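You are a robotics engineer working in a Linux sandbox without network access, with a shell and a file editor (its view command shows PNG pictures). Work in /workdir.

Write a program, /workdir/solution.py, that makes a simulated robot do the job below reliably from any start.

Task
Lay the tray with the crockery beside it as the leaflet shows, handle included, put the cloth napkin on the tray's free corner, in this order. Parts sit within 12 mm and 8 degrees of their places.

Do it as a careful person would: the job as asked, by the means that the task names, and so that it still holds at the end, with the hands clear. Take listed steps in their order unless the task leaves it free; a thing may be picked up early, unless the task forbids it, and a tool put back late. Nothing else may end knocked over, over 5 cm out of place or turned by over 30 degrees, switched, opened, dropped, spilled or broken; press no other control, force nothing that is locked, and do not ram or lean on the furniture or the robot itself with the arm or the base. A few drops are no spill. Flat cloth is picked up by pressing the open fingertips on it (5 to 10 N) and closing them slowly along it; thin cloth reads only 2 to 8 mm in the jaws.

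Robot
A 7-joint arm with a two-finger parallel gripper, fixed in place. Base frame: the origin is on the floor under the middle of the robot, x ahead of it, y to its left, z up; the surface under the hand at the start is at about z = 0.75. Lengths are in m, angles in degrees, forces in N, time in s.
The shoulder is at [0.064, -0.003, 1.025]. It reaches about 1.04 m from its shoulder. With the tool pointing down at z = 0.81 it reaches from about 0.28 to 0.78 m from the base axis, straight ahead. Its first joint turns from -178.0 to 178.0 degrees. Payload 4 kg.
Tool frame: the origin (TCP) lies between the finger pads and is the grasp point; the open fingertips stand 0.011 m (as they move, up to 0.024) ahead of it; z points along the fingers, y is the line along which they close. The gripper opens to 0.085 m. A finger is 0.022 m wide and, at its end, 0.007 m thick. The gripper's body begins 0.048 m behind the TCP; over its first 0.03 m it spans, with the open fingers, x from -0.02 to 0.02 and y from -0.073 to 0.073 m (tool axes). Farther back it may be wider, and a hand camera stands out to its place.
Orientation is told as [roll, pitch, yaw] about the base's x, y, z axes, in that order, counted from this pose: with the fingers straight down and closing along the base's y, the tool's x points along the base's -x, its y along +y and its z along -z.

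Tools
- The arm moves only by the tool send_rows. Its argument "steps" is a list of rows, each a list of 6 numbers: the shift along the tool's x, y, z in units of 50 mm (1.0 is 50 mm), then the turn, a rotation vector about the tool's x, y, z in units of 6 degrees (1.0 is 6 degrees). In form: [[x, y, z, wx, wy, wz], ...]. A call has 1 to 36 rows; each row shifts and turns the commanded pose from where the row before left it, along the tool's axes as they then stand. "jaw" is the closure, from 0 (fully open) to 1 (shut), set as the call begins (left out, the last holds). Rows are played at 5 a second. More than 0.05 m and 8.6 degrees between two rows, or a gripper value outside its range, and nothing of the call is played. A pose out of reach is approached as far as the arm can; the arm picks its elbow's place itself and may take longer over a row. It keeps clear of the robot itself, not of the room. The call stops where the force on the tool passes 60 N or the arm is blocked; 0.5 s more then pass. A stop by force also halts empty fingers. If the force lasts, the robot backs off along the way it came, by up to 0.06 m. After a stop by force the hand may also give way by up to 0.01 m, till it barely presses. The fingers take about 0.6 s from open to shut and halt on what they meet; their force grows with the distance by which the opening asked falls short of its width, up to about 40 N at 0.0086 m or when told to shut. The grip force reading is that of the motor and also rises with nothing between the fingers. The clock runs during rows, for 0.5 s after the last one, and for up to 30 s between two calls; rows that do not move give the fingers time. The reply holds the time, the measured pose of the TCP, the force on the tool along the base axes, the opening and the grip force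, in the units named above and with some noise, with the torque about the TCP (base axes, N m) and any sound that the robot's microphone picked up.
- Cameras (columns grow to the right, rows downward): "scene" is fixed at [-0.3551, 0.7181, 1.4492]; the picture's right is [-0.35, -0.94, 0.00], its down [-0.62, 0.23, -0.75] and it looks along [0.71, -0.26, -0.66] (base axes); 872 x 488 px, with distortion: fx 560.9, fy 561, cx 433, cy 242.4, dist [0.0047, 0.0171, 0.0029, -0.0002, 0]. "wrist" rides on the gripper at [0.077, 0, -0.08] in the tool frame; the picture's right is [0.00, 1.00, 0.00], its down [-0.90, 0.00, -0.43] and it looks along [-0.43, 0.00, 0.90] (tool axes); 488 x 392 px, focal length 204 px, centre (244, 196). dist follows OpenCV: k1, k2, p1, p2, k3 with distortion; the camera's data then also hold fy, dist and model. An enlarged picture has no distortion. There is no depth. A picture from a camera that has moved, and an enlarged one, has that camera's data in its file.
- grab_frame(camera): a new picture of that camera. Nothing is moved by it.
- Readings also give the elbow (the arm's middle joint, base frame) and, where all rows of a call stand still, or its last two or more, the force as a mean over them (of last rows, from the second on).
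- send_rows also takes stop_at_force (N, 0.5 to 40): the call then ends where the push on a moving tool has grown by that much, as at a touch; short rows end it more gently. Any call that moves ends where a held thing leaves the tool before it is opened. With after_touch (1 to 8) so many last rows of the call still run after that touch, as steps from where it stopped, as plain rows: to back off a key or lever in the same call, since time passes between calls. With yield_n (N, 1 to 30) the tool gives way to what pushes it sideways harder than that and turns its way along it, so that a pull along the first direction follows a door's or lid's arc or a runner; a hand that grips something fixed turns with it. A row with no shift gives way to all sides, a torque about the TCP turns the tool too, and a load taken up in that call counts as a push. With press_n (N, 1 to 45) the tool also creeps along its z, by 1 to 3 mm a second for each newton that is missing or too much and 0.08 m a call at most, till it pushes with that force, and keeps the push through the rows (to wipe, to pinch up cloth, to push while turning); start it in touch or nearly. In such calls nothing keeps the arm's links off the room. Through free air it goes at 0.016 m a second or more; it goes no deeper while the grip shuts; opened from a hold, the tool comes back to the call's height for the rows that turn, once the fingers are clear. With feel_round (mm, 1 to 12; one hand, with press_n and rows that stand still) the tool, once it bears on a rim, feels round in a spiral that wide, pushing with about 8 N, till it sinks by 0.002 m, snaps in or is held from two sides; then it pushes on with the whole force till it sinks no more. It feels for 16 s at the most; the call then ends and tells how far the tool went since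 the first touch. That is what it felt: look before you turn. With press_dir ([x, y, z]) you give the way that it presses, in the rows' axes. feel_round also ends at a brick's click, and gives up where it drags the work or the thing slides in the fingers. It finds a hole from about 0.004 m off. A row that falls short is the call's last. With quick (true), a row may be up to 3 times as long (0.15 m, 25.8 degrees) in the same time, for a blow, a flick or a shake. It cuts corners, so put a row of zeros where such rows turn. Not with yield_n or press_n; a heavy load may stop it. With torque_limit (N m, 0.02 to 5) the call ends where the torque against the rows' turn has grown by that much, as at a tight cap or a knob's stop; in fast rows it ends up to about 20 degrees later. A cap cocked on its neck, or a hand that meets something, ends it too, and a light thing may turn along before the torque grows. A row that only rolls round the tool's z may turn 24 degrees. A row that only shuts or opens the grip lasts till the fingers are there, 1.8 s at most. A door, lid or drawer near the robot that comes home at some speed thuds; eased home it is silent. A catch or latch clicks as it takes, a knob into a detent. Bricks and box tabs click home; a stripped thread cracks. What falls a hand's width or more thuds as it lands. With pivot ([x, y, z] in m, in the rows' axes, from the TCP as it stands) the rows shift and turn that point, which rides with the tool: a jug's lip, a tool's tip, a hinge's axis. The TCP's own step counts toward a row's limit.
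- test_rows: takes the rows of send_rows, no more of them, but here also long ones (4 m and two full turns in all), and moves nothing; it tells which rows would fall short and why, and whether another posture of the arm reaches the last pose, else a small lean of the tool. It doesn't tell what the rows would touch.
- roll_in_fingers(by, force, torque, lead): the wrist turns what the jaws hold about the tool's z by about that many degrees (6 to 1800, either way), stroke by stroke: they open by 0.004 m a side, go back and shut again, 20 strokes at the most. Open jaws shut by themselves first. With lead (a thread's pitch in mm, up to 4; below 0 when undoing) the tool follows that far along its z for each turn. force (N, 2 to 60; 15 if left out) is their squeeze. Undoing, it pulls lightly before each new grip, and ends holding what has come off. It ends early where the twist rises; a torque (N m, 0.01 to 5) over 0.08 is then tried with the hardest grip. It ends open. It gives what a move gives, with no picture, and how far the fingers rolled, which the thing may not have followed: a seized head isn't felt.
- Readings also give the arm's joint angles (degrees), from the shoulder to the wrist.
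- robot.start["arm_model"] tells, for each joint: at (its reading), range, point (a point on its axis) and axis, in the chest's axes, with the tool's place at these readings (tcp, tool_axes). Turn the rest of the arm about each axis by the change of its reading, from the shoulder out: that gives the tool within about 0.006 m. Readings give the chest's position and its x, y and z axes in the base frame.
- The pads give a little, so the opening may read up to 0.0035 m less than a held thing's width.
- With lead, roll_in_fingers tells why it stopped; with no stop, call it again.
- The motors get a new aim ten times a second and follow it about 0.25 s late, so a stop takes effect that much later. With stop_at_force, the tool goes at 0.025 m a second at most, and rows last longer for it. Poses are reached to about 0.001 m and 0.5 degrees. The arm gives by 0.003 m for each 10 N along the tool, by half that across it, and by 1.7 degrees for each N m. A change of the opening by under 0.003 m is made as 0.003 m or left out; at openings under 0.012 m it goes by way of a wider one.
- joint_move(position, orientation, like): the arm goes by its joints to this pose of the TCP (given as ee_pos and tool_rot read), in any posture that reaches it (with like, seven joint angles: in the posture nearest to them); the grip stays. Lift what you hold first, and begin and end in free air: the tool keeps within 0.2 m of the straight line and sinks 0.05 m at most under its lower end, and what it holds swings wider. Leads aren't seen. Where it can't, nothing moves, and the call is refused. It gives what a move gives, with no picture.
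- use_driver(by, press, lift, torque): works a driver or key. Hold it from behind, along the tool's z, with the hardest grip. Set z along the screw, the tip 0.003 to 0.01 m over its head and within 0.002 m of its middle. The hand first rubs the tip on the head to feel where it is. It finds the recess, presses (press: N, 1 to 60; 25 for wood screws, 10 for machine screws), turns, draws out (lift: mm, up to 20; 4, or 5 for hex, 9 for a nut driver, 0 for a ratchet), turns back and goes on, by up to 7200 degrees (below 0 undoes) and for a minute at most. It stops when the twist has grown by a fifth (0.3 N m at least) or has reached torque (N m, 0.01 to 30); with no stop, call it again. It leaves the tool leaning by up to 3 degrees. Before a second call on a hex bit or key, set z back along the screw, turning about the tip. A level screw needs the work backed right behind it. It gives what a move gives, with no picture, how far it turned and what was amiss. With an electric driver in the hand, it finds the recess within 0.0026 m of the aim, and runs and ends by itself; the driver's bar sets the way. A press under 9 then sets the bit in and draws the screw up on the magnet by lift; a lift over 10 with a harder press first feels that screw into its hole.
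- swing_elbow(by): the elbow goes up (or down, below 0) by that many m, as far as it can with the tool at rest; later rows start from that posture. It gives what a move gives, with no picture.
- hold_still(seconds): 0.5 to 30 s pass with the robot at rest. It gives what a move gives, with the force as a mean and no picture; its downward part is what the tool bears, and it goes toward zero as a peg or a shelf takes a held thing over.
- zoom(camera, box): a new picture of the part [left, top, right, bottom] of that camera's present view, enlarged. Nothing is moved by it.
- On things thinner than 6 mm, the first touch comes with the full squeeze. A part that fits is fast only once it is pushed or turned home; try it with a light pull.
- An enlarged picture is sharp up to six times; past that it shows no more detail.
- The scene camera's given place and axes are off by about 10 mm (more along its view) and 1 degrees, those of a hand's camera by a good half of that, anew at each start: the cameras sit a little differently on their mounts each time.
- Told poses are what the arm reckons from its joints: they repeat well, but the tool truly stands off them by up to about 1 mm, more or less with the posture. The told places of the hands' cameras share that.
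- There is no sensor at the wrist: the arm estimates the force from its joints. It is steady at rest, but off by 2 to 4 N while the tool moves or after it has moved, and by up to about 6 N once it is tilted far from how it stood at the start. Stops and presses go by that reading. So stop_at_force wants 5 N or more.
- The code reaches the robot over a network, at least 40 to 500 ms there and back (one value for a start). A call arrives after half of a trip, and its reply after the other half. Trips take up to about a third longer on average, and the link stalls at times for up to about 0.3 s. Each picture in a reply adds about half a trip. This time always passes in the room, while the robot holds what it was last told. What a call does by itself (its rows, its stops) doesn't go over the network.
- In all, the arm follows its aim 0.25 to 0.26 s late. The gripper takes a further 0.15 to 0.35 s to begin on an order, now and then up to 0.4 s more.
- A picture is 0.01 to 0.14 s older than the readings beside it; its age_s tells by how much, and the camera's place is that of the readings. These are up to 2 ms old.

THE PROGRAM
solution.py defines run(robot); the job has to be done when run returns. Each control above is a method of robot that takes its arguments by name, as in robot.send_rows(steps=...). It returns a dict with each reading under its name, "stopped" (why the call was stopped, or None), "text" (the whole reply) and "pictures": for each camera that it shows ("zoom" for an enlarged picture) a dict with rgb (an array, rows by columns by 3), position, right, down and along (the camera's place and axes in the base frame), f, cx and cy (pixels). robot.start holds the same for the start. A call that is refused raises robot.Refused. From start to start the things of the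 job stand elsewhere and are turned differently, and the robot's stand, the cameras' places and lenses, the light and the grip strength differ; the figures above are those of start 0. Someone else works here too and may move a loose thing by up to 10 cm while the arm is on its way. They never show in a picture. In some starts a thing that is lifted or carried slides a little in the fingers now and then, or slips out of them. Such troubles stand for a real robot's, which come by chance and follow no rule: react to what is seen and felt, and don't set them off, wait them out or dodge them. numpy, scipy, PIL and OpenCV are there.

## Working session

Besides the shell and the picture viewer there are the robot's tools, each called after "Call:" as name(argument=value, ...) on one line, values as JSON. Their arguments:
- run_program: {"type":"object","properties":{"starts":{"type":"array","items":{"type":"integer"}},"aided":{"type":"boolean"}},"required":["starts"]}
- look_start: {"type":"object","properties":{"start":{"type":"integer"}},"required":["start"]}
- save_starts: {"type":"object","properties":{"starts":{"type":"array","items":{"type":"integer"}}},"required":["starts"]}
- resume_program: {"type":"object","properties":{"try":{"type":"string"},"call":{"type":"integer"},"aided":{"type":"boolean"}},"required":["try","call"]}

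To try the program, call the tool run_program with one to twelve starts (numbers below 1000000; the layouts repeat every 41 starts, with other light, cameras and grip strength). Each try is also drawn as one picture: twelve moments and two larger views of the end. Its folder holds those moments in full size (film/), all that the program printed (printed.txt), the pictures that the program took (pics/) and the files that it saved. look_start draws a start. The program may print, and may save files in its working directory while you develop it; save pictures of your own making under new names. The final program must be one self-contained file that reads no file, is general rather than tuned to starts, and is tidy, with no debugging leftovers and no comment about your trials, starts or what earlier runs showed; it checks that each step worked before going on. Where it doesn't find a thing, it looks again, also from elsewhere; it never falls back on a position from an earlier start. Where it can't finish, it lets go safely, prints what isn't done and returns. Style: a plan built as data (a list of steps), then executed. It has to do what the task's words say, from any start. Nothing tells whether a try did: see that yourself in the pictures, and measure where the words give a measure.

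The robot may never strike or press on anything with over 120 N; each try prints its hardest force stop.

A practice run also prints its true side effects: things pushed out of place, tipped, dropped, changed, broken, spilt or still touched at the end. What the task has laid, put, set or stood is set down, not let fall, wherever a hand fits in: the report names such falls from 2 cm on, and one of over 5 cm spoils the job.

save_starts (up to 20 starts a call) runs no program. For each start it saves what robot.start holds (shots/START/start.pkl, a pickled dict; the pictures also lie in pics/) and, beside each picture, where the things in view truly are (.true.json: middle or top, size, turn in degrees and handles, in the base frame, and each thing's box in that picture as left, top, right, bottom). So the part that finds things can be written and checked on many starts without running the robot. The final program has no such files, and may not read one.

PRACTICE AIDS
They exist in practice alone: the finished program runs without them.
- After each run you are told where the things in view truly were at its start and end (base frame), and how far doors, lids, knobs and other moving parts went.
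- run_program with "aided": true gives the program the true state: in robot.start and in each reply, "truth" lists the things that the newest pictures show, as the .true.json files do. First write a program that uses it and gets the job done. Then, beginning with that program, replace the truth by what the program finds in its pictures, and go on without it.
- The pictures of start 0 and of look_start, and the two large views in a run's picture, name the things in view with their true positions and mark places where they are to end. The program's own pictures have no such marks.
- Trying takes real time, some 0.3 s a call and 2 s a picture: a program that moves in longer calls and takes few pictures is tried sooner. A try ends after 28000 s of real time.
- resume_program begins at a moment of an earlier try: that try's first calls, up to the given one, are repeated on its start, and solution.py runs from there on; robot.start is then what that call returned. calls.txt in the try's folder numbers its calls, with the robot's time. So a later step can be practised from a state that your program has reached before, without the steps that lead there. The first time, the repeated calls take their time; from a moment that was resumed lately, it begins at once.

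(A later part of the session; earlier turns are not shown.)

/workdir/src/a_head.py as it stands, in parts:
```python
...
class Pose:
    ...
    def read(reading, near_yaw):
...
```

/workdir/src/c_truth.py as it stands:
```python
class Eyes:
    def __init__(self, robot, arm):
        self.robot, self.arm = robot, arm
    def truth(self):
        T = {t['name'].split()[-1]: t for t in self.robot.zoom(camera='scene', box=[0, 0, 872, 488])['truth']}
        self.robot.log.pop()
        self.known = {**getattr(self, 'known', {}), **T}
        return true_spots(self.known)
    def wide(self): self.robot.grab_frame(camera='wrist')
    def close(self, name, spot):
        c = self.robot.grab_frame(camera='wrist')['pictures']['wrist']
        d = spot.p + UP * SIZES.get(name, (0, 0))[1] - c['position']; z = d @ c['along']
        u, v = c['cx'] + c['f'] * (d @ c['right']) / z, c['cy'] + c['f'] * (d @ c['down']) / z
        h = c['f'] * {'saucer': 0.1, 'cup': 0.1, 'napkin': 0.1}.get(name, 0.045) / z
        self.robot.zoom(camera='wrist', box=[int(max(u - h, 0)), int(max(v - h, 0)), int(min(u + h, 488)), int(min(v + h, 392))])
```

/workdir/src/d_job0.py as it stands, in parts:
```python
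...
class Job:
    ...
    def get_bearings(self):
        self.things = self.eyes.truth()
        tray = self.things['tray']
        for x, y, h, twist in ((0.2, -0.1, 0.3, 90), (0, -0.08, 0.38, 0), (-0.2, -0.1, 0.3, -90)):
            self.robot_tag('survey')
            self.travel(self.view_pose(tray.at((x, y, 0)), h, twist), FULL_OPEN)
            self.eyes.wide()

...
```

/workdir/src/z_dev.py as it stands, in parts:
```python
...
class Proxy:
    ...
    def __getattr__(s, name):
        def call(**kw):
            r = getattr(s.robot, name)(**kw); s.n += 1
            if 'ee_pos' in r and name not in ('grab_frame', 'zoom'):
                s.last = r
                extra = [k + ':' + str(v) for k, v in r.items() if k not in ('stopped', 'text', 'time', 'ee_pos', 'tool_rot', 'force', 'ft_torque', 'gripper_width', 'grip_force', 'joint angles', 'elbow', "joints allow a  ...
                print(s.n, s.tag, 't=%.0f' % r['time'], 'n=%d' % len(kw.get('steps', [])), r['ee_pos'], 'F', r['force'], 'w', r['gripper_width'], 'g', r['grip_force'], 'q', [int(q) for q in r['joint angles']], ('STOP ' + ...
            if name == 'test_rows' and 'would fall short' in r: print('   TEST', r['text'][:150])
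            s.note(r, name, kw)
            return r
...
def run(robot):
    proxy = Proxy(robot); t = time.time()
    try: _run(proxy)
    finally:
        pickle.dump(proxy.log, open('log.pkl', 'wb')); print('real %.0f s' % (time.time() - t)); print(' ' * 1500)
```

View /workdir/tmp/b.png

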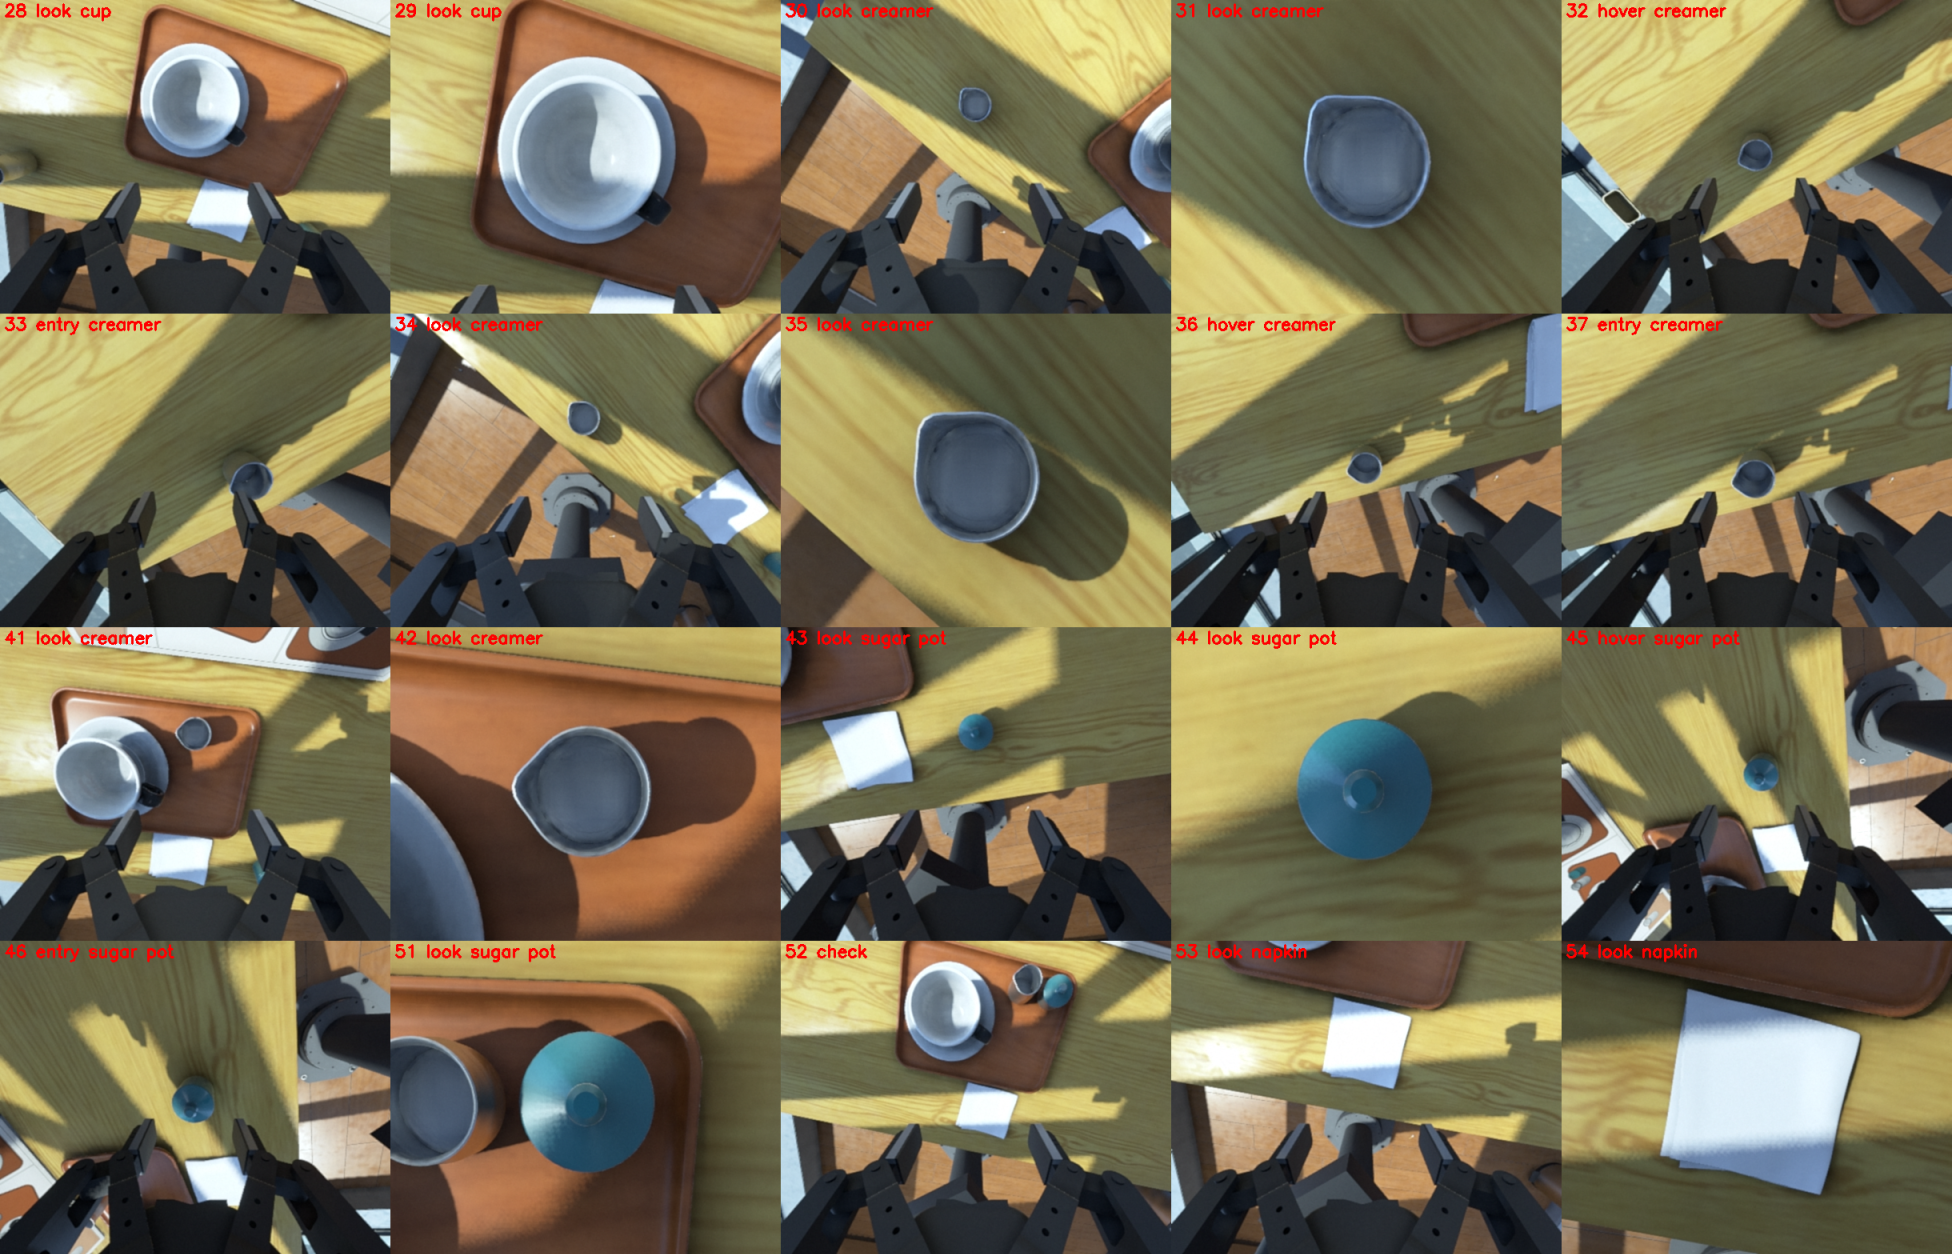

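View /workdir/tmp/a.png

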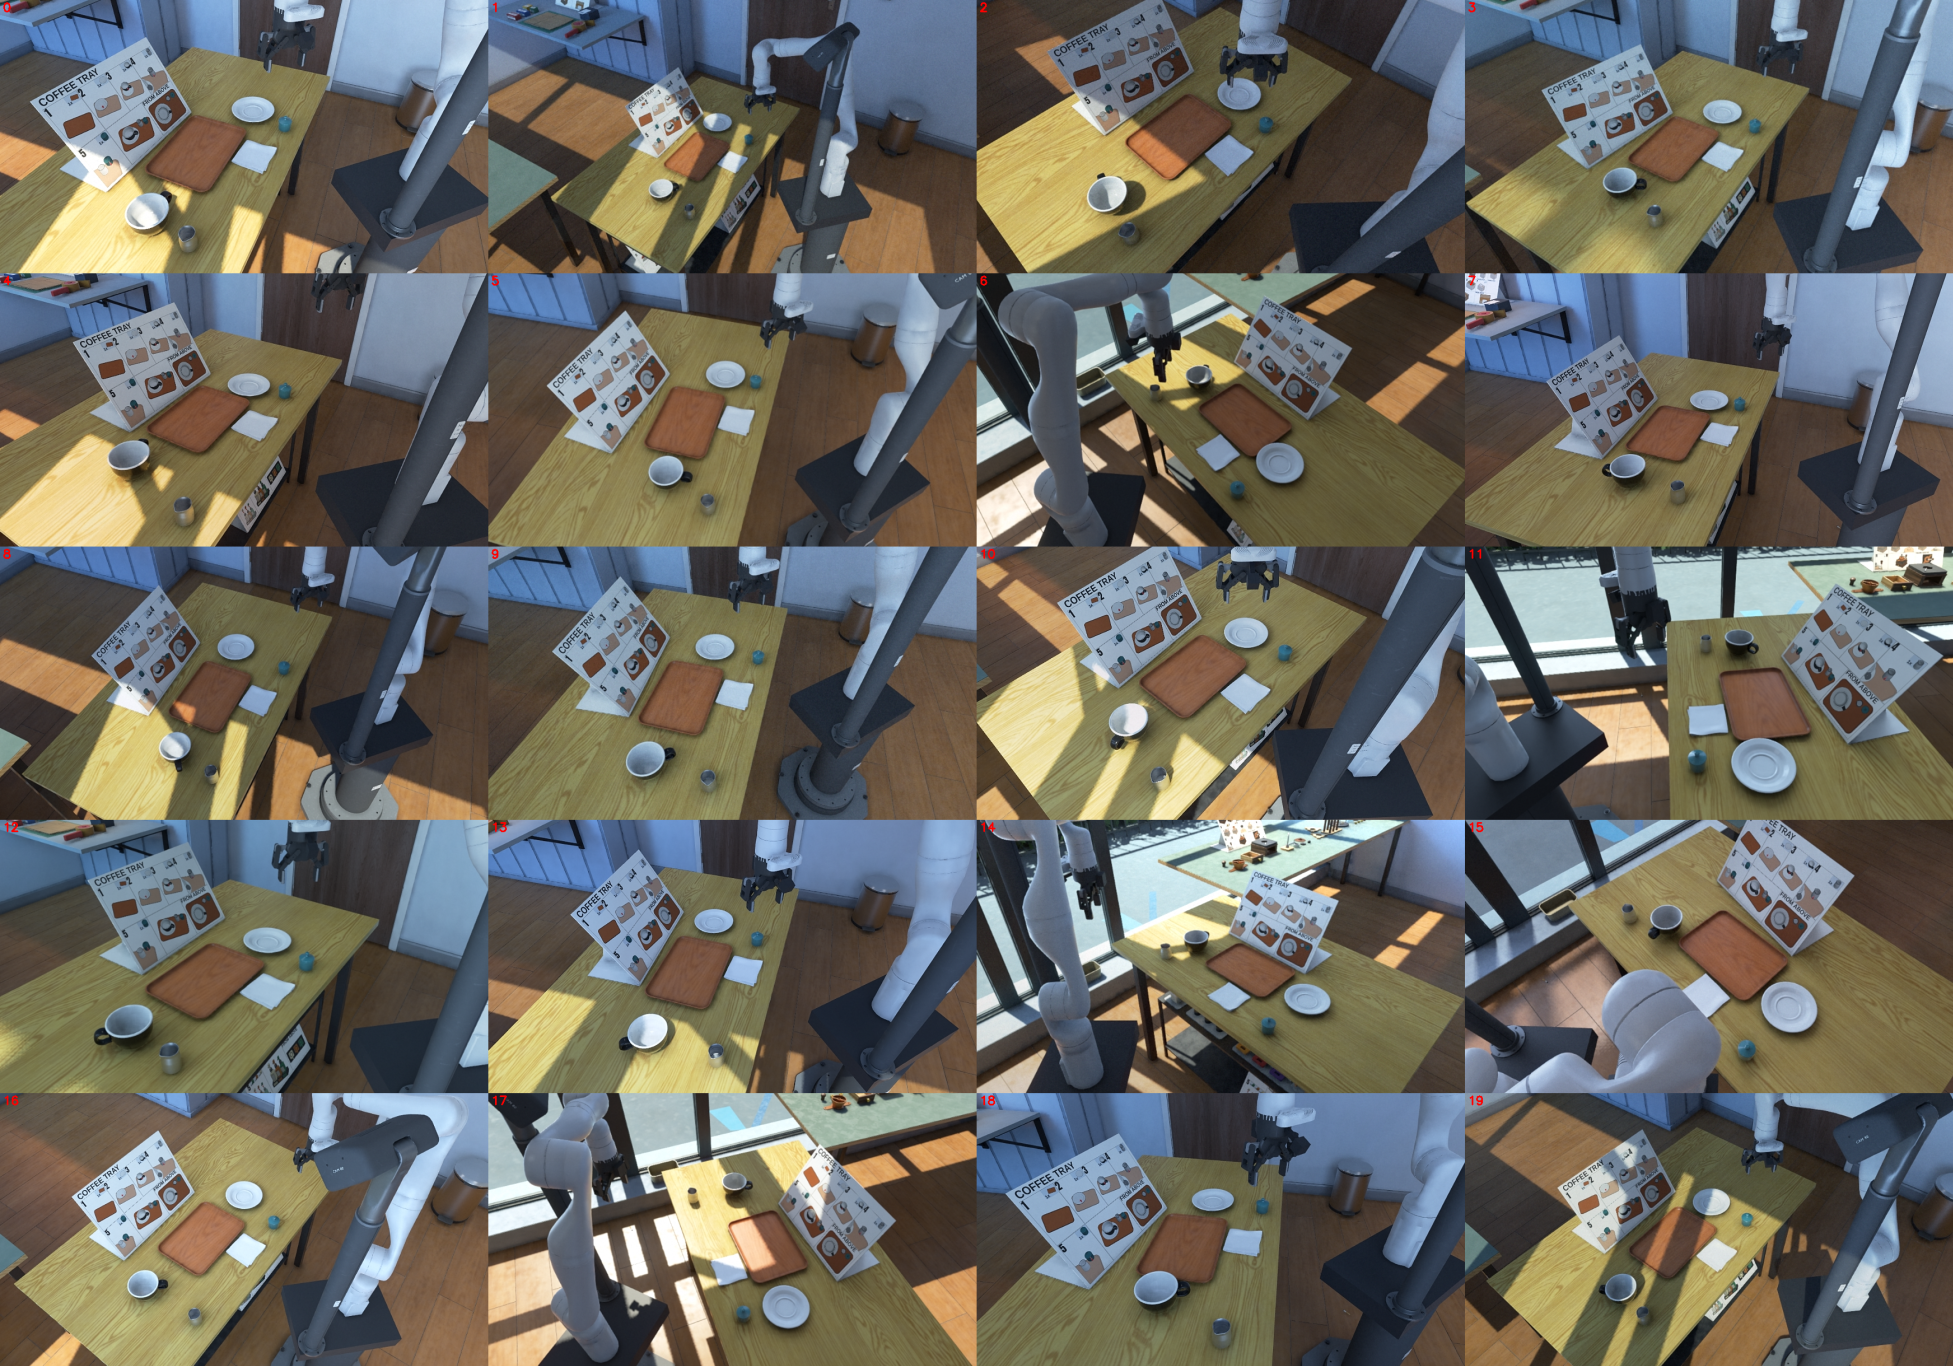

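```bash
cd /workdir && python3 - <<'EOF'
import re
s=open('src/d_job0.py').read()
s=s.replace("((0.2, -0.1, 0.3, 90), (0, -0.08, 0.38, 0), (-0.2, -0.1, 0.3, -90))","((0.03, -0.06, 0.36, -90), (0, -0.06, 0.4, 0), (-0.03, -0.06, 0.36, 90))")
open('src/d_job0.py','w').write(s)
s=open('src/z_dev.py').read()
s=s.replace("for k, v in r.items() if k not in (","for k, v in r.items() if not k.startswith(('mean', 'stopped')) and k not in (")
s=s.replace("; print(' ' * 1500)","")
open('src/z_dev.py','w').write(s)
EOF
(cat src/a_head.py src/b_motion.py src/c_truth.py src/d_job0.py src/z_dev.py; echo "PLAN = PLAN[:6] + [('find', 'napkin')]") > solution.py; python3 -c "import solution"; tail -5 runs/013_start1/printed.txt | cut -c1-300
```

```text
LAY sugar pot 1 off 1.0 mm 0.0 deg
147 check t=170 n=7 [0.3512, 0.4704, 0.9897] F [-0.9, -1.4, -0.1] w 0.085 g 0.2 q [57, 30, -1, 77, 1, 65, 0]  
149 look napkin t=172 n=7 [0.2958, 0.3384, 0.9099] F [-0.2, -0.3, -1.4] w 0.085 g 0.1 q [53, 18, -2, 113, 0, 40, 0]  
real 154 s
                                                                                                                                                                                                                                                                                                            
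```

Call:
run_program(starts=[7,8,9,10,11,12,13,14,15,16,17,22], aided=true)

```text
start 7: the program ran to its end; ended at 175 s after 117 calls; force stops 0; side effects: none; picture: runs/014_start7/film.png
truly, at the start (base frame, m): saucer middle [0.613, 0.336, 0.761], turned -54.0 degrees; coffee cup middle [0.301, 0.767, 0.784], turned 58.0 degrees; steel creamer middle [0.167, 0.647, 0.777], turned -48.0 degrees; small sugar pot middle [0.525, 0.243, 0.778], turned -49.0 degrees; cloth napkin middle [0.402, 0.393, 0.752], its own corners [[0.324, 0.401, 0.751], [0.331, 0.387, 0.753], [0.332, 0.392, 0.753], [0.33, 0.396, 0.755]], 28% lying open; tray's free corner top [0.52, 0.472, 0.754], turned -44.0 degrees
truly, at the end (base frame, m): saucer middle [0.445, 0.593, 0.765], turned -40.0 degrees; coffee cup middle [0.452, 0.58, 0.796], turned -63.0 degrees; steel creamer middle [0.573, 0.565, 0.781], turned -44.0 degrees; small sugar pot middle [0.612, 0.528, 0.782], turned -48.0 degrees; cloth napkin middle [0.402, 0.393, 0.752], its own corners [[0.324, 0.401, 0.751], [0.331, 0.387, 0.753], [0.332, 0.392, 0.753], [0.33, 0.396, 0.755]], 28% lying open; tray's free corner top [0.52, 0.472, 0.754], turned -44.0 degrees; wooden tray middle [0.485, 0.554, 0.757], turned -44.0 degrees
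0.5578, 0.8479] F [-2.4, -0.9, 0.8] w 0.0644 g 0.1 q [55, 59, 9, 47, 1, 57, -33]  
81 look creamer t=128 n=2 [0.5522, 0.5572, 0.8901] F [-0.2, 1.2, -1.8] w 0.0644 g 0.1 q [55, 57, 9, 44, 1, 63, -33]  
82 look creamer t=130 n=7 [0.5302, 0.5168, 0.915] F [1.7, 0.7, 0.6] w 0.0852 g 0.0 q [47, 55, -1, 43, 1, 73, 0]  
LAY creamer 1 off 0.3 mm 0.0 deg
86 look sugar pot t=134 n=9 [0.4676, 0.2118, 0.9097] F [-2.1, -1.6, 0.4] w 0.0852 g 0.0 q [29, 23, 3, 104, -2, 43, 3]  
LAY sugar pot 0 off 297.3 mm 0.0 deg
MOVE sugar pot cost 1.6 lean [ 5. 12.  0.] -> [ 5. 12.  0.] turn 0 strain 0.0 0.4
91 hover sugar pot t=140 n=13 [0.5194, 0.2288, 0.8887] F [1.6, 0.2, -1.1] w 0.0644 g 0.1 q [7, 33, -21, 96, 4, 43, 78]  
94 entry sugar pot t=143 n=3 [0.5179, 0.2284, 0.8474] F [0.0, 0.2, 0.4] w 0.0644 g 0.0 q [7, 36, -20, 100, 5, 35, 77]  
97 in sugar pot t=148 n=13 [0.5234, 0.2402, 0.7892] F [-0.3, -0.8, 1.1] w 0.0644 g 0.0 q [10, 43, -18, 100, 7, 28, 76]  
98 in sugar pot t=150 n=4 [0.5233, 0.2401, 0.7893] F [0.1, 0.6, 1.4] w 0.046 g 35.6 q [10, 43, -18, 100, 7, 28, 76]  
99 lift sugar pot t=151 n=3 [0.5239, 0.2408, 0.8165] F [-0.3, -0.2, 0.2] w 0.046 g 35.7 q [9, 40, -19, 99, 6, 32, 76]  
     true pot [0.524, 0.243, 0.778] -> [0.525, 0.243, 0.805] yaw -48.0 -> -48.0 tilt 0 @ lift sugar pot
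101 carry sugar pot t=155 n=12 [0.6123, 0.5241, 0.8128] F [-1.9, -0.5, 1.2] w 0.046 g 35.8 q [38, 69, -12, 32, 7, 67, 61]  
     true pot [0.525, 0.243, 0.805] -> [0.613, 0.527, 0.801] yaw -48.0 -> -48.0 tilt 1 @ carry sugar pot
103 down sugar pot t=158 n=6 [0.6114, 0.525, 0.7935] F [-1.0, -1.3, 4.9] w 0.046 g 36.0 q [38, 69, -12, 35, 7, 63, 61]  
     true pot [0.613, 0.527, 0.802] -> [0.612, 0.528, 0.782] yaw -48.0 -> -48.0 tilt 0 @ down sugar pot
105 down sugar pot t=160 n=4 [0.611, 0.5247, 0.7909] F [-0.8, -0.1, -0.1] w 0.064 g 0.1 q [38, 70, -12, 35, 7, 63, 61]  
106 down sugar pot t=162 n=6 [0.6055, 0.5127, 0.8494] F [0.6, 1.5, -0.9] w 0.064 g 0.0 q [37, 64, -12, 37, 6, 67, 61]  
107 look sugar pot t=164 n=2 [0.6057, 0.5126, 0.8903] F [-0.3, -1.1, -2.1] w 0.064 g 0.1 q [37, 63, -12, 32, 6, 73, 61]  
108 look sugar pot t=167 n=11 [0.5654, 0.4825, 0.9142] F [0.6, -0.7, 0.2] w 0.0848 g 0.0 q [43, 54, 0, 43, 0, 73, 0]  
LAY sugar pot 1 off 0.8 mm 0.0 deg
112 check t=171 n=7 [0.4182, 0.4728, 0.9899] F [-1.6, 1.0, 0.2] w 0.0848 g 0.1 q [50, 35, -3, 67, 2, 69, -1]  
114 look napkin t=174 n=7 [0.3591, 0.3434, 0.91] F [0.5, 1.5, -0.4] w 0.0848 g 0.0 q [46, 23, -3, 105, 2, 43, -1]  
real 196 s

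start 8: the program ran to its end; ended at 176 s after 130 calls; force stops 0; side effects: none; picture: runs/014_start8/film.png
truly, at the start (base frame, m): saucer middle [0.551, 0.384, 0.761], turned -46.0 degrees; coffee cup middle [0.118, 0.733, 0.784], turned 175.0 degrees; steel creamer middle [0.014, 0.645, 0.777], turned -42.0 degrees; small sugar pot middle [0.363, 0.243, 0.778], turned -69.0 degrees; cloth napkin middle [0.261, 0.393, 0.752], its own corners [[0.183, 0.401, 0.751], [0.189, 0.387, 0.753], [0.191, 0.392, 0.753], [0.188, 0.396, 0.755]], 28% lying open; tray's free corner top [0.379, 0.472, 0.754], turned -44.0 degrees
truly, at the end (base frame, m): saucer middle [0.305, 0.594, 0.765], turned -46.0 degrees; coffee cup middle [0.311, 0.581, 0.796], turned -64.0 degrees; steel creamer middle [0.432, 0.565, 0.781], turned -44.0 degrees; small sugar pot middle [0.47, 0.528, 0.782], turned -56.0 degrees; cloth napkin middle [0.261, 0.393, 0.752], its own corners [[0.183, 0.401, 0.751], [0.189, 0.387, 0.753], [0.191, 0.392, 0.753], [0.188, 0.396, 0.755]], 28% lying open; tray's free corner top [0.379, 0.472, 0.754], turned -44.0 degrees; wooden tray middle [0.343, 0.554, 0.757], turned -44.0 degrees
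9] F [1.4, -0.1, -2.2] w 0.0644 g 0.1 q [55, 61, -4, 41, 4, 76, -30]  
94 look creamer t=132 n=2 [0.4311, 0.5644, 0.8892] F [2.6, 1.0, -2.1] w 0.0644 g 0.0 q [55, 59, -4, 37, 3, 82, -30]  
95 look creamer t=134 n=7 [0.3961, 0.5105, 0.9149] F [3.6, 2.0, 0.1] w 0.0852 g 0.0 q [50, 42, -11, 70, 9, 60, -5]  
LAY creamer 1 off 0.8 mm 0.0 deg
99 look sugar pot t=138 n=9 [0.312, 0.2017, 0.9111] F [3.2, -0.4, -3.2] w 0.0852 g 0.0 q [30, 8, -8, 127, 2, 36, -1]  
LAY sugar pot 0 off 303.7 mm 0.0 deg
MOVE sugar pot cost 0.3 lean [ 9. -5.  0.] -> [10. -3.  0.] turn 15 strain 0.0 0.0
104 hover sugar pot t=143 n=11 [0.3525, 0.2489, 0.8894] F [1.9, 1.2, -1.8] w 0.0644 g 0.0 q [54, 20, 8, 114, 10, 42, -84]  
107 entry sugar pot t=145 n=3 [0.352, 0.2501, 0.8479] F [1.8, 0.6, 0.2] w 0.0644 g 0.0 q [55, 25, 8, 117, 10, 35, -85]  
110 in sugar pot t=149 n=12 [0.3602, 0.2443, 0.7891] F [2.3, 1.3, -1.2] w 0.0644 g 0.1 q [52, 33, 8, 120, 10, 24, -85]  
111 in sugar pot t=151 n=4 [0.3607, 0.2445, 0.7892] F [1.8, 1.6, -1.8] w 0.0452 g 35.6 q [52, 33, 8, 120, 10, 24, -84]  
112 lift sugar pot t=153 n=3 [0.3611, 0.2444, 0.8164] F [1.0, 0.6, -2.0] w 0.0452 g 35.3 q [53, 29, 9, 119, 10, 28, -84]  
     true pot [0.363, 0.243, 0.778] -> [0.363, 0.243, 0.805] yaw -69.0 -> -69.0 tilt 1 @ lift sugar pot
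114 carry sugar pot t=157 n=14 [0.4684, 0.527, 0.8143] F [1.9, 1.3, -1.6] w 0.0452 g 35.7 q [58, 58, 3, 54, 7, 64, -74]  
     true pot [0.363, 0.243, 0.805] -> [0.471, 0.527, 0.803] yaw -69.0 -> -54.0 tilt 1 @ carry sugar pot
116 down sugar pot t=159 n=7 [0.4681, 0.5278, 0.7933] F [-0.3, 0.4, 3.4] w 0.0448 g 35.5 q [57, 60, 3, 55, 7, 61, -74]  
     true pot [0.471, 0.527, 0.804] -> [0.47, 0.527, 0.782] yaw -54.0 -> -56.0 tilt 1 @ down sugar pot
118 down sugar pot t=162 n=4 [0.4681, 0.5281, 0.7934] F [1.1, 2.3, -1.0] w 0.0644 g 0.1 q [57, 59, 3, 55, 7, 61, -74]  
119 down sugar pot t=164 n=6 [0.4579, 0.531, 0.8498] F [1.4, 1.0, -0.8] w 0.0644 g 0.1 q [58, 55, 3, 53, 7, 67, -74]  
120 look sugar pot t=165 n=2 [0.458, 0.5309, 0.89] F [2.8, 1.8, -0.9] w 0.0644 g 0.1 q [58, 53, 3, 50, 7, 72, -73]  
121 look sugar pot t=168 n=11 [0.431, 0.4758, 0.915] F [2.2, 1.4, -2.9] w 0.0852 g 0.1 q [43, 41, -17, 72, 13, 60, -8]  
LAY sugar pot 1 off 0.8 mm 0.0 deg
125 check t=172 n=7 [0.2864, 0.4661, 0.9897] F [3.2, 1.8, -1.3] w 0.0852 g 0.0 q [49, 27, -23, 84, 12, 62, -10]  
127 look napkin t=174 n=7 [0.2322, 0.3342, 0.9105] F [2.6, 2.2, -1.3] w 0.0852 g 0.1 q [42, 16, -23, 118, 10, 39, -9]  
real 182 s

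start 9: the program ran to its end; ended at 193 s after 130 calls; force stops 0; side effects: none; picture: runs/014_start9/film.png
truly, at the start (base frame, m): saucer middle [0.505, 0.343, 0.761], turned 37.0 degrees; coffee cup middle [0.138, 0.736, 0.784], turned -95.0 degrees; steel creamer middle [0.013, 0.626, 0.777], turned -28.0 degrees; small sugar pot middle [0.362, 0.229, 0.778], turned -68.0 degrees; cloth napkin middle [0.261, 0.393, 0.752], its own corners [[0.183, 0.401, 0.751], [0.189, 0.387, 0.753], [0.191, 0.392, 0.753], [0.188, 0.396, 0.755]], 28% lying open; tray's free corner top [0.379, 0.472, 0.754], turned -44.0 degrees; wooden tray middle [0.343, 0.554, 0.757], turned -44.0 degrees
truly, at the end (base frame, m): saucer middle [0.303, 0.595, 0.765], turned 38.0 degrees; coffee cup middle [0.309, 0.585, 0.796], turned -67.0 degrees; steel creamer middle [0.43, 0.565, 0.781], turned -45.0 degrees; small sugar pot middle [0.471, 0.528, 0.782], turned -54.0 degrees; cloth napkin middle [0.261, 0.393, 0.752], its own corners [[0.183, 0.401, 0.751], [0.189, 0.387, 0.753], [0.191, 0.392, 0.753], [0.188, 0.396, 0.755]], 28% lying open; tray's free corner top [0.379, 0.472, 0.754], turned -44.0 degrees; wooden tray middle [0.343, 0.554, 0.757], turned -44.0 degrees
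0.5646, 0.8896] F [1.2, 0.9, -0.8] w 0.0645 g 0.0 q [60, 59, 13, 37, -11, 83, -23]  
95 look creamer t=144 n=7 [0.3958, 0.5105, 0.9148] F [1.0, 0.5, -0.6] w 0.0853 g 0.1 q [59, 41, 6, 71, -5, 59, 4]  
LAY creamer 2 off 1.2 mm 1.0 deg
99 look sugar pot t=150 n=11 [0.3108, 0.1884, 0.9095] F [0.6, 2.7, 0.0] w 0.0853 g 0.0 q [48, 6, 13, 129, -3, 36, 5]  
LAY sugar pot 0 off 317.2 mm 0.0 deg
MOVE sugar pot cost 0.3 lean [ 9. -5.  0.] -> [10. -3.  0.] turn 15 strain 0.0 0.0
104 hover sugar pot t=155 n=11 [0.3513, 0.2356, 0.8895] F [-1.4, -0.7, 0.9] w 0.0645 g 0.0 q [71, 21, 31, 117, -1, 41, -70]  
107 entry sugar pot t=158 n=3 [0.3512, 0.2348, 0.8481] F [1.1, -0.3, 1.7] w 0.0645 g 0.0 q [68, 25, 28, 120, -4, 33, -69]  
110 in sugar pot t=163 n=12 [0.3598, 0.2299, 0.7892] F [1.5, 0.8, 1.5] w 0.0645 g 0.0 q [62, 33, 23, 123, -8, 22, -64]  
111 in sugar pot t=165 n=4 [0.36, 0.2302, 0.7898] F [1.6, 0.1, -0.6] w 0.0452 g 28.6 q [61, 33, 22, 122, -8, 22, -64]  
112 lift sugar pot t=167 n=3 [0.3604, 0.2301, 0.816] F [-1.4, 0.6, -1.6] w 0.0452 g 28.7 q [64, 30, 26, 121, -6, 28, -66]  
     true pot [0.362, 0.229, 0.778] -> [0.363, 0.229, 0.804] yaw -69.0 -> -69.0 tilt 1 @ lift sugar pot
114 carry sugar pot t=171 n=14 [0.4678, 0.5272, 0.816] F [1.2, -0.7, 0.5] w 0.0452 g 29.0 q [64, 58, 19, 55, -8, 63, -66]  
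     true pot [0.363, 0.228, 0.804] -> [0.471, 0.527, 0.804] yaw -69.0 -> -54.0 tilt 0 @ carry sugar pot
116 down sugar pot t=174 n=7 [0.4689, 0.5287, 0.7938] F [0.2, -0.6, 3.4] w 0.0452 g 28.2 q [64, 61, 19, 55, -8, 62, -66] STOP stopped in row 7: the force on the tool changed by as much as was asked; the commanded pos 
     true pot [0.471, 0.527, 0.805] -> [0.471, 0.528, 0.782] yaw -54.0 -> -54.0 tilt 0 @ down sugar pot
118 down sugar pot t=177 n=4 [0.4689, 0.5287, 0.7938] F [0.4, -0.5, 2.8] w 0.0637 g 0.0 q [64, 61, 19, 55, -8, 62, -66]  
119 down sugar pot t=179 n=6 [0.4582, 0.5312, 0.8539] F [1.2, 0.0, -1.2] w 0.0637 g 0.1 q [65, 56, 19, 53, -7, 68, -66]  
120 look sugar pot t=181 n=2 [0.4589, 0.5307, 0.8885] F [0.8, 0.7, -0.5] w 0.0637 g 0.0 q [64, 54, 19, 50, -6, 73, -66]  
121 look sugar pot t=184 n=11 [0.43, 0.4756, 0.9148] F [1.0, 0.2, -1.5] w 0.0853 g 0.1 q [51, 40, -1, 73, 1, 58, 0]  
LAY sugar pot 1 off 1.2 mm 0.0 deg
125 check t=188 n=7 [0.2864, 0.4665, 0.9894] F [1.3, 0.9, 0.3] w 0.0853 g 0.0 q [59, 25, -6, 84, 3, 62, -2]  
127 look napkin t=191 n=7 [0.2323, 0.3354, 0.9101] F [1.2, 1.4, 0.0] w 0.0853 g 0.2 q [56, 14, -7, 119, 3, 38, -2]  
real 194 s

start 10: the program ran to its end; ended at 134 s after 117 calls; force stops 0; side effects: none; picture: runs/014_start10/film.png
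truly, at the start (base frame, m): saucer middle [0.553, 0.261, 0.761], turned -33.0 degrees; coffee cup middle [0.16, 0.627, 0.784], turned 153.0 degrees; steel creamer middle [0.018, 0.531, 0.777], turned -32.0 degrees; small sugar pot middle [0.442, 0.142, 0.778], turned -18.0 degrees; cloth napkin middle [0.296, 0.287, 0.752], its own corners [[0.218, 0.295, 0.751], [0.225, 0.281, 0.753], [0.226, 0.286, 0.753], [0.224, 0.29, 0.755]], 28% lying open; tray's free corner top [0.414, 0.366, 0.754], turned -44.0 degrees; wooden tray middle [0.379, 0.448, 0.757], turned -44.0 degrees; leaflet middle [0.555, 0.626, 0.883], turned -39.0 degrees
truly, at the end (base frame, m): saucer middle [0.34, 0.488, 0.765], turned -32.0 degrees; coffee cup middle [0.346, 0.476, 0.796], turned -65.0 degrees; steel creamer middle [0.468, 0.459, 0.781], turned -44.0 degrees; small sugar pot middle [0.507, 0.421, 0.782], turned -4.0 degrees; cloth napkin middle [0.296, 0.287, 0.752], its own corners [[0.218, 0.295, 0.751], [0.225, 0.281, 0.753], [0.226, 0.286, 0.753], [0.224, 0.29, 0.755]], 28% lying open; tray's free corner top [0.414, 0.366, 0.754], turned -44.0 degrees; wooden tray middle [0.379, 0.448, 0.757], turned -44.0 degrees
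.4673, 0.4578, 0.8901] F [-0.4, -0.1, 0.9] w 0.064 g 0.1 q [52, 48, 9, 61, -7, 70, -10]  
82 look creamer t=102 n=5 [0.4243, 0.4096, 0.9145] F [1.0, 0.1, -0.8] w 0.0848 g 0.2 q [51, 33, 5, 86, -4, 52, 4]  
LAY creamer 1 off 0.8 mm 0.0 deg
86 look sugar pot t=105 n=9 [0.3803, 0.1193, 0.9102] F [-0.1, 0.2, 1.0] w 0.0848 g 0.2 q [32, 10, 14, 124, -4, 37, 5]  
LAY sugar pot 0 off 286.5 mm 0.0 deg
MOVE sugar pot cost 0.3 lean [ 9. -5.  0.] -> [10. -3.  0.] turn 15 strain 0.0 0.0
91 hover sugar pot t=108 n=9 [0.4317, 0.1484, 0.8902] F [-0.3, -1.0, 1.2] w 0.064 g 0.1 q [51, 22, 30, 115, -4, 39, -50]  
94 entry sugar pot t=109 n=3 [0.4309, 0.1479, 0.8473] F [-0.9, 0.1, 0.5] w 0.064 g 0.1 q [48, 27, 27, 118, -7, 31, -47]  
97 in sugar pot t=113 n=12 [0.4401, 0.1435, 0.7901] F [0.0, 0.5, 1.1] w 0.064 g 0.1 q [43, 34, 22, 120, -11, 22, -43]  
98 in sugar pot t=115 n=4 [0.4403, 0.1438, 0.7904] F [0.3, 0.8, 0.5] w 0.0447 g 40.6 q [43, 34, 22, 120, -11, 21, -44]  
99 lift sugar pot t=116 n=3 [0.4406, 0.1431, 0.8161] F [1.1, 0.4, -0.3] w 0.0447 g 40.3 q [44, 31, 24, 119, -10, 26, -44]  
     true pot [0.443, 0.142, 0.778] -> [0.443, 0.142, 0.804] yaw -19.0 -> -19.0 tilt 1 @ lift sugar pot
101 carry sugar pot t=119 n=12 [0.5042, 0.4216, 0.8159] F [1.1, 0.8, -0.5] w 0.0447 g 41.3 q [58, 51, 21, 73, -9, 52, -55]  
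     true pot [0.443, 0.142, 0.804] -> [0.507, 0.421, 0.804] yaw -19.0 -> -4.0 tilt 0 @ carry sugar pot
103 down sugar pot t=121 n=7 [0.5035, 0.4213, 0.7941] F [-0.6, 0.4, 1.8] w 0.0447 g 40.3 q [58, 52, 20, 75, -10, 49, -55] STOP stopped in row 7: the force on the tool changed by as much as was asked; the commanded pos 
     true pot [0.507, 0.421, 0.804] -> [0.506, 0.421, 0.782] yaw -4.0 -> -4.0 tilt 0 @ down sugar pot
105 down sugar pot t=123 n=4 [0.5037, 0.4213, 0.7941] F [0.3, 0.4, 1.9] w 0.0645 g 0.0 q [58, 52, 20, 74, -10, 49, -55]  
106 down sugar pot t=125 n=7 [0.494, 0.424, 0.8538] F [1.6, -0.2, -0.2] w 0.0645 g 0.0 q [60, 47, 21, 73, -8, 56, -56]  
107 look sugar pot t=126 n=2 [0.4941, 0.4247, 0.8895] F [1.8, 0.1, -0.5] w 0.0645 g 0.0 q [60, 45, 22, 70, -7, 61, -56]  
108 look sugar pot t=129 n=11 [0.4593, 0.3755, 0.9137] F [-0.4, 0.2, 0.6] w 0.0853 g 0.0 q [44, 33, 1, 86, -1, 52, 1]  
LAY sugar pot 1 off 1.0 mm 0.0 deg
112 check t=131 n=7 [0.3143, 0.3651, 0.9907] F [-0.7, 1.3, 0.9] w 0.0853 g 0.0 q [51, 16, -3, 98, 0, 57, 0]  
114 look napkin t=133 n=7 [0.2551, 0.2359, 0.9101] F [0.8, -1.0, 2.0] w 0.0853 g 0.0 q [47, 6, -3, 129, 0, 36, 0]  
real 164 s

start 11: the program ran to its end; ended at 127 s after 117 calls; force stops 0; side effects: none; picture: runs/014_start11/film.png
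truly, at the start (base frame, m): saucer middle [0.578, 0.387, 0.761], turned -41.0 degrees; coffee cup middle [0.256, 0.774, 0.784], turned 2.0 degrees; steel creamer middle [0.136, 0.711, 0.777], turned -70.0 degrees; small sugar pot middle [0.447, 0.29, 0.778], turned -37.0 degrees; cloth napkin middle [0.367, 0.428, 0.752], its own corners [[0.289, 0.436, 0.751], [0.295, 0.422, 0.753], [0.297, 0.428, 0.753], [0.294, 0.431, 0.755]], 28% lying open; tray's free corner top [0.485, 0.508, 0.754], turned -44.0 degrees; wooden tray middle [0.449, 0.589, 0.757], turned -44.0 degrees
truly, at the end (base frame, m): saucer middle [0.409, 0.629, 0.765], turned -26.0 degrees; coffee cup middle [0.416, 0.617, 0.796], turned -63.0 degrees; steel creamer middle [0.536, 0.6, 0.781], turned -44.0 degrees; small sugar pot middle [0.576, 0.562, 0.782], turned -38.0 degrees; cloth napkin middle [0.367, 0.428, 0.752], its own corners [[0.289, 0.436, 0.751], [0.295, 0.422, 0.753], [0.297, 0.428, 0.753], [0.294, 0.431, 0.755]], 28% lying open; tray's free corner top [0.485, 0.508, 0.754], turned -44.0 degrees; wooden tray middle [0.45, 0.589, 0.757], turned -44.0 degrees
79, 0.8489] F [1.8, -0.4, 0.8] w 0.0636 g 0.1 q [50, 58, 6, 50, -15, 55, 30]  
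81 look creamer t=94 n=2 [0.5293, 0.5788, 0.8894] F [-1.6, 0.9, -0.1] w 0.0636 g 0.0 q [50, 56, 6, 47, -14, 60, 29]  
82 look creamer t=96 n=5 [0.4962, 0.5485, 0.9136] F [0.1, -0.6, 1.3] w 0.0853 g 0.0 q [56, 55, 14, 42, -12, 74, 5]  
LAY creamer 1 off 1.2 mm 0.0 deg
86 look sugar pot t=98 n=9 [0.3955, 0.2505, 0.9103] F [0.1, -0.1, 0.3] w 0.0853 g 0.1 q [50, 19, 18, 112, -10, 41, 11]  
LAY sugar pot 0 off 301.3 mm 0.0 deg
MOVE sugar pot cost 1.6 lean [ 5. 12.  0.] -> [ 5. 12.  0.] turn 0 strain 0.0 0.1
91 hover sugar pot t=102 n=11 [0.4412, 0.2746, 0.8893] F [-0.7, 0.0, 1.2] w 0.0644 g 0.1 q [28, 25, -3, 107, -9, 37, 80]  
94 entry sugar pot t=104 n=3 [0.4397, 0.2757, 0.8474] F [0.7, 2.1, 1.3] w 0.0644 g 0.0 q [28, 30, -3, 109, -11, 30, 82]  
97 in sugar pot t=107 n=12 [0.4465, 0.2884, 0.7893] F [1.2, -1.2, 1.1] w 0.0644 g 0.1 q [28, 37, -5, 110, -11, 21, 83]  
98 in sugar pot t=108 n=4 [0.4464, 0.2883, 0.7896] F [1.4, -1.1, 0.7] w 0.0463 g 19.5 q [28, 37, -5, 110, -11, 21, 83]  
99 lift sugar pot t=110 n=3 [0.4457, 0.287, 0.8157] F [1.0, 1.7, 0.6] w 0.0463 g 19.7 q [29, 34, -4, 109, -10, 26, 81]  
     true pot [0.447, 0.29, 0.778] -> [0.447, 0.289, 0.804] yaw -37.0 -> -38.0 tilt 1 @ lift sugar pot
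101 carry sugar pot t=113 n=14 [0.5745, 0.5602, 0.8162] F [-0.1, -1.2, 1.7] w 0.0463 g 19.7 q [46, 67, 4, 35, -9, 65, 62]  
     true pot [0.447, 0.289, 0.804] -> [0.575, 0.562, 0.804] yaw -38.0 -> -38.0 tilt 1 @ carry sugar pot
103 down sugar pot t=115 n=7 [0.5754, 0.56, 0.7935] F [0.5, 0.1, 3.1] w 0.0463 g 19.5 q [46, 68, 3, 36, -9, 63, 62]  
     true pot [0.575, 0.562, 0.804] -> [0.576, 0.562, 0.782] yaw -38.0 -> -38.0 tilt 0 @ down sugar pot
105 down sugar pot t=117 n=4 [0.5754, 0.5594, 0.7906] F [-0.7, 1.4, 1.2] w 0.0644 g 0.1 q [46, 68, 3, 36, -9, 62, 62]  
106 down sugar pot t=119 n=6 [0.57, 0.5469, 0.8493] F [-0.1, 1.5, 0.6] w 0.0644 g 0.1 q [46, 63, 3, 38, -8, 66, 62]  
107 look sugar pot t=120 n=2 [0.57, 0.5474, 0.8906] F [0.0, 1.0, 1.4] w 0.0644 g 0.1 q [45, 61, 3, 34, -8, 72, 62]  
108 look sugar pot t=122 n=9 [0.532, 0.5141, 0.9143] F [2.0, 0.1, 0.5] w 0.0853 g 0.1 q [52, 55, 16, 43, -14, 74, 7]  
LAY sugar pot 1 off 1.1 mm 0.0 deg
112 check t=124 n=7 [0.3873, 0.5051, 0.9897] F [1.1, -1.0, -0.2] w 0.0853 g 0.1 q [64, 36, 14, 65, -9, 70, 6]  
114 look napkin t=126 n=7 [0.3296, 0.3751, 0.9096] F [-1.0, 1.6, 1.3] w 0.0853 g 0.1 q [64, 23, 15, 104, -9, 44, 10]  
real 154 s

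start 12: the program ran to its end; ended at 175 s after 140 calls; force stops 0; side effects: none; picture: runs/014_start12/film.png
truly, at the start (base frame, m): saucer middle [0.569, 0.343, 0.761], turned -59.0 degrees; coffee cup middle [0.2, 0.757, 0.784], turned 104.0 degrees; steel creamer middle [0.112, 0.654, 0.777], turned -55.0 degrees; small sugar pot middle [0.419, 0.257, 0.778], turned -32.0 degrees; cloth napkin middle [0.332, 0.393, 0.752], its own corners [[0.253, 0.401, 0.751], [0.26, 0.387, 0.753], [0.261, 0.392, 0.753], [0.259, 0.396, 0.755]], 28% lying open; tray's free corner top [0.449, 0.472, 0.754], turned -44.0 degrees; wooden tray middle [0.414, 0.554, 0.757], turned -44.0 degrees
truly, at the end (base frame, m): saucer middle [0.374, 0.595, 0.765], turned -58.0 degrees; coffee cup middle [0.381, 0.582, 0.796], turned -63.0 degrees; steel creamer middle [0.501, 0.566, 0.781], turned -44.0 degrees; small sugar pot middle [0.54, 0.529, 0.782], turned -32.0 degrees; cloth napkin middle [0.332, 0.393, 0.752], its own corners [[0.253, 0.401, 0.751], [0.26, 0.387, 0.753], [0.261, 0.392, 0.753], [0.259, 0.396, 0.755]], 28% lying open; tray's free corner top [0.449, 0.472, 0.754], turned -44.0 degrees; wooden tray middle [0.414, 0.554, 0.757], turned -44.0 degrees
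g 0.0 q [64, 59, 26, 49, -19, 65, -18]  
104 look creamer t=135 n=2 [0.4895, 0.5582, 0.8895] F [1.1, -1.2, 1.0] w 0.0643 g 0.0 q [63, 57, 26, 46, -19, 70, -18]  
105 look creamer t=136 n=5 [0.4626, 0.5134, 0.9136] F [1.6, -1.1, 0.0] w 0.0852 g 0.1 q [59, 47, 18, 60, -15, 66, 9]  
LAY creamer 1 off 1.8 mm 0.0 deg
109 look sugar pot t=140 n=9 [0.3664, 0.2188, 0.9099] F [1.0, -0.5, 1.2] w 0.0852 g 0.1 q [57, 15, 27, 119, -12, 39, 13]  
LAY sugar pot 0 off 296.5 mm 0.0 deg
MOVE sugar pot cost 1.3 lean [7. 4. 0.] -> [7. 4. 0.] turn 0 strain 0.0 0.0
114 hover sugar pot t=144 n=15 [0.411, 0.2517, 0.889] F [0.5, 0.0, 0.7] w 0.0643 g 0.0 q [71, 28, 50, 112, -32, 44, -64]  
117 entry sugar pot t=146 n=3 [0.4104, 0.252, 0.8468] F [0.8, 0.4, 0.6] w 0.0643 g 0.1 q [67, 32, 44, 115, -38, 38, -59]  
120 in sugar pot t=150 n=13 [0.4181, 0.2559, 0.7878] F [0.2, -0.8, 0.7] w 0.0643 g 0.0 q [61, 39, 35, 116, -46, 29, -52]  
121 in sugar pot t=152 n=4 [0.4171, 0.2561, 0.7877] F [0.7, -0.6, 0.5] w 0.0461 g 27.3 q [61, 39, 35, 116, -46, 29, -52]  
122 lift sugar pot t=153 n=3 [0.4182, 0.2559, 0.8142] F [0.4, -0.6, -0.5] w 0.0461 g 27.8 q [63, 36, 39, 115, -42, 33, -56]  
     true pot [0.418, 0.258, 0.778] -> [0.419, 0.258, 0.805] yaw -32.0 -> -32.0 tilt 0 @ lift sugar pot
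124 carry sugar pot t=156 n=12 [0.5386, 0.5267, 0.8132] F [1.2, -1.2, 0.1] w 0.0461 g 27.1 q [62, 65, 42, 48, -38, 68, -91]  
     true pot [0.419, 0.258, 0.804] -> [0.539, 0.529, 0.804] yaw -32.0 -> -31.0 tilt 0 @ carry sugar pot
126 down sugar pot t=159 n=7 [0.5391, 0.5273, 0.7914] F [1.3, -1.4, 3.1] w 0.0461 g 27.3 q [62, 67, 41, 47, -39, 67, -92]  
     true pot [0.539, 0.529, 0.804] -> [0.54, 0.529, 0.782] yaw -31.0 -> -32.0 tilt 0 @ down sugar pot
128 down sugar pot t=161 n=4 [0.5391, 0.5273, 0.7913] F [1.6, -0.7, 1.0] w 0.0641 g 0.0 q [62, 67, 41, 47, -39, 67, -92]  
129 down sugar pot t=164 n=6 [0.5328, 0.5238, 0.8468] F [0.9, -1.5, 0.7] w 0.0641 g 0.0 q [62, 63, 42, 47, -37, 72, -93]  
130 look sugar pot t=165 n=2 [0.5319, 0.5233, 0.8911] F [0.6, 0.6, 0.8] w 0.0641 g 0.1 q [62, 60, 42, 43, -35, 77, -94]  
131 look sugar pot t=169 n=15 [0.4982, 0.4791, 0.9146] F [1.7, -0.6, 0.5] w 0.0852 g 0.0 q [57, 47, 22, 60, -18, 67, 11]  
LAY sugar pot 1 off 2.1 mm 0.0 deg
135 check t=172 n=7 [0.3523, 0.4683, 0.9897] F [0.9, -1.6, 1.1] w 0.0852 g 0.1 q [70, 30, 22, 78, -13, 65, 11]  
137 look napkin t=174 n=7 [0.2951, 0.3395, 0.9107] F [0.3, -0.5, 0.8] w 0.0852 g 0.0 q [71, 18, 21, 113, -11, 41, 11]  
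real 187 s

start 13: the program ran to its end; ended at 326 s after 226 calls; force stops 0; side effects: none; picture: runs/014_start13/film.png
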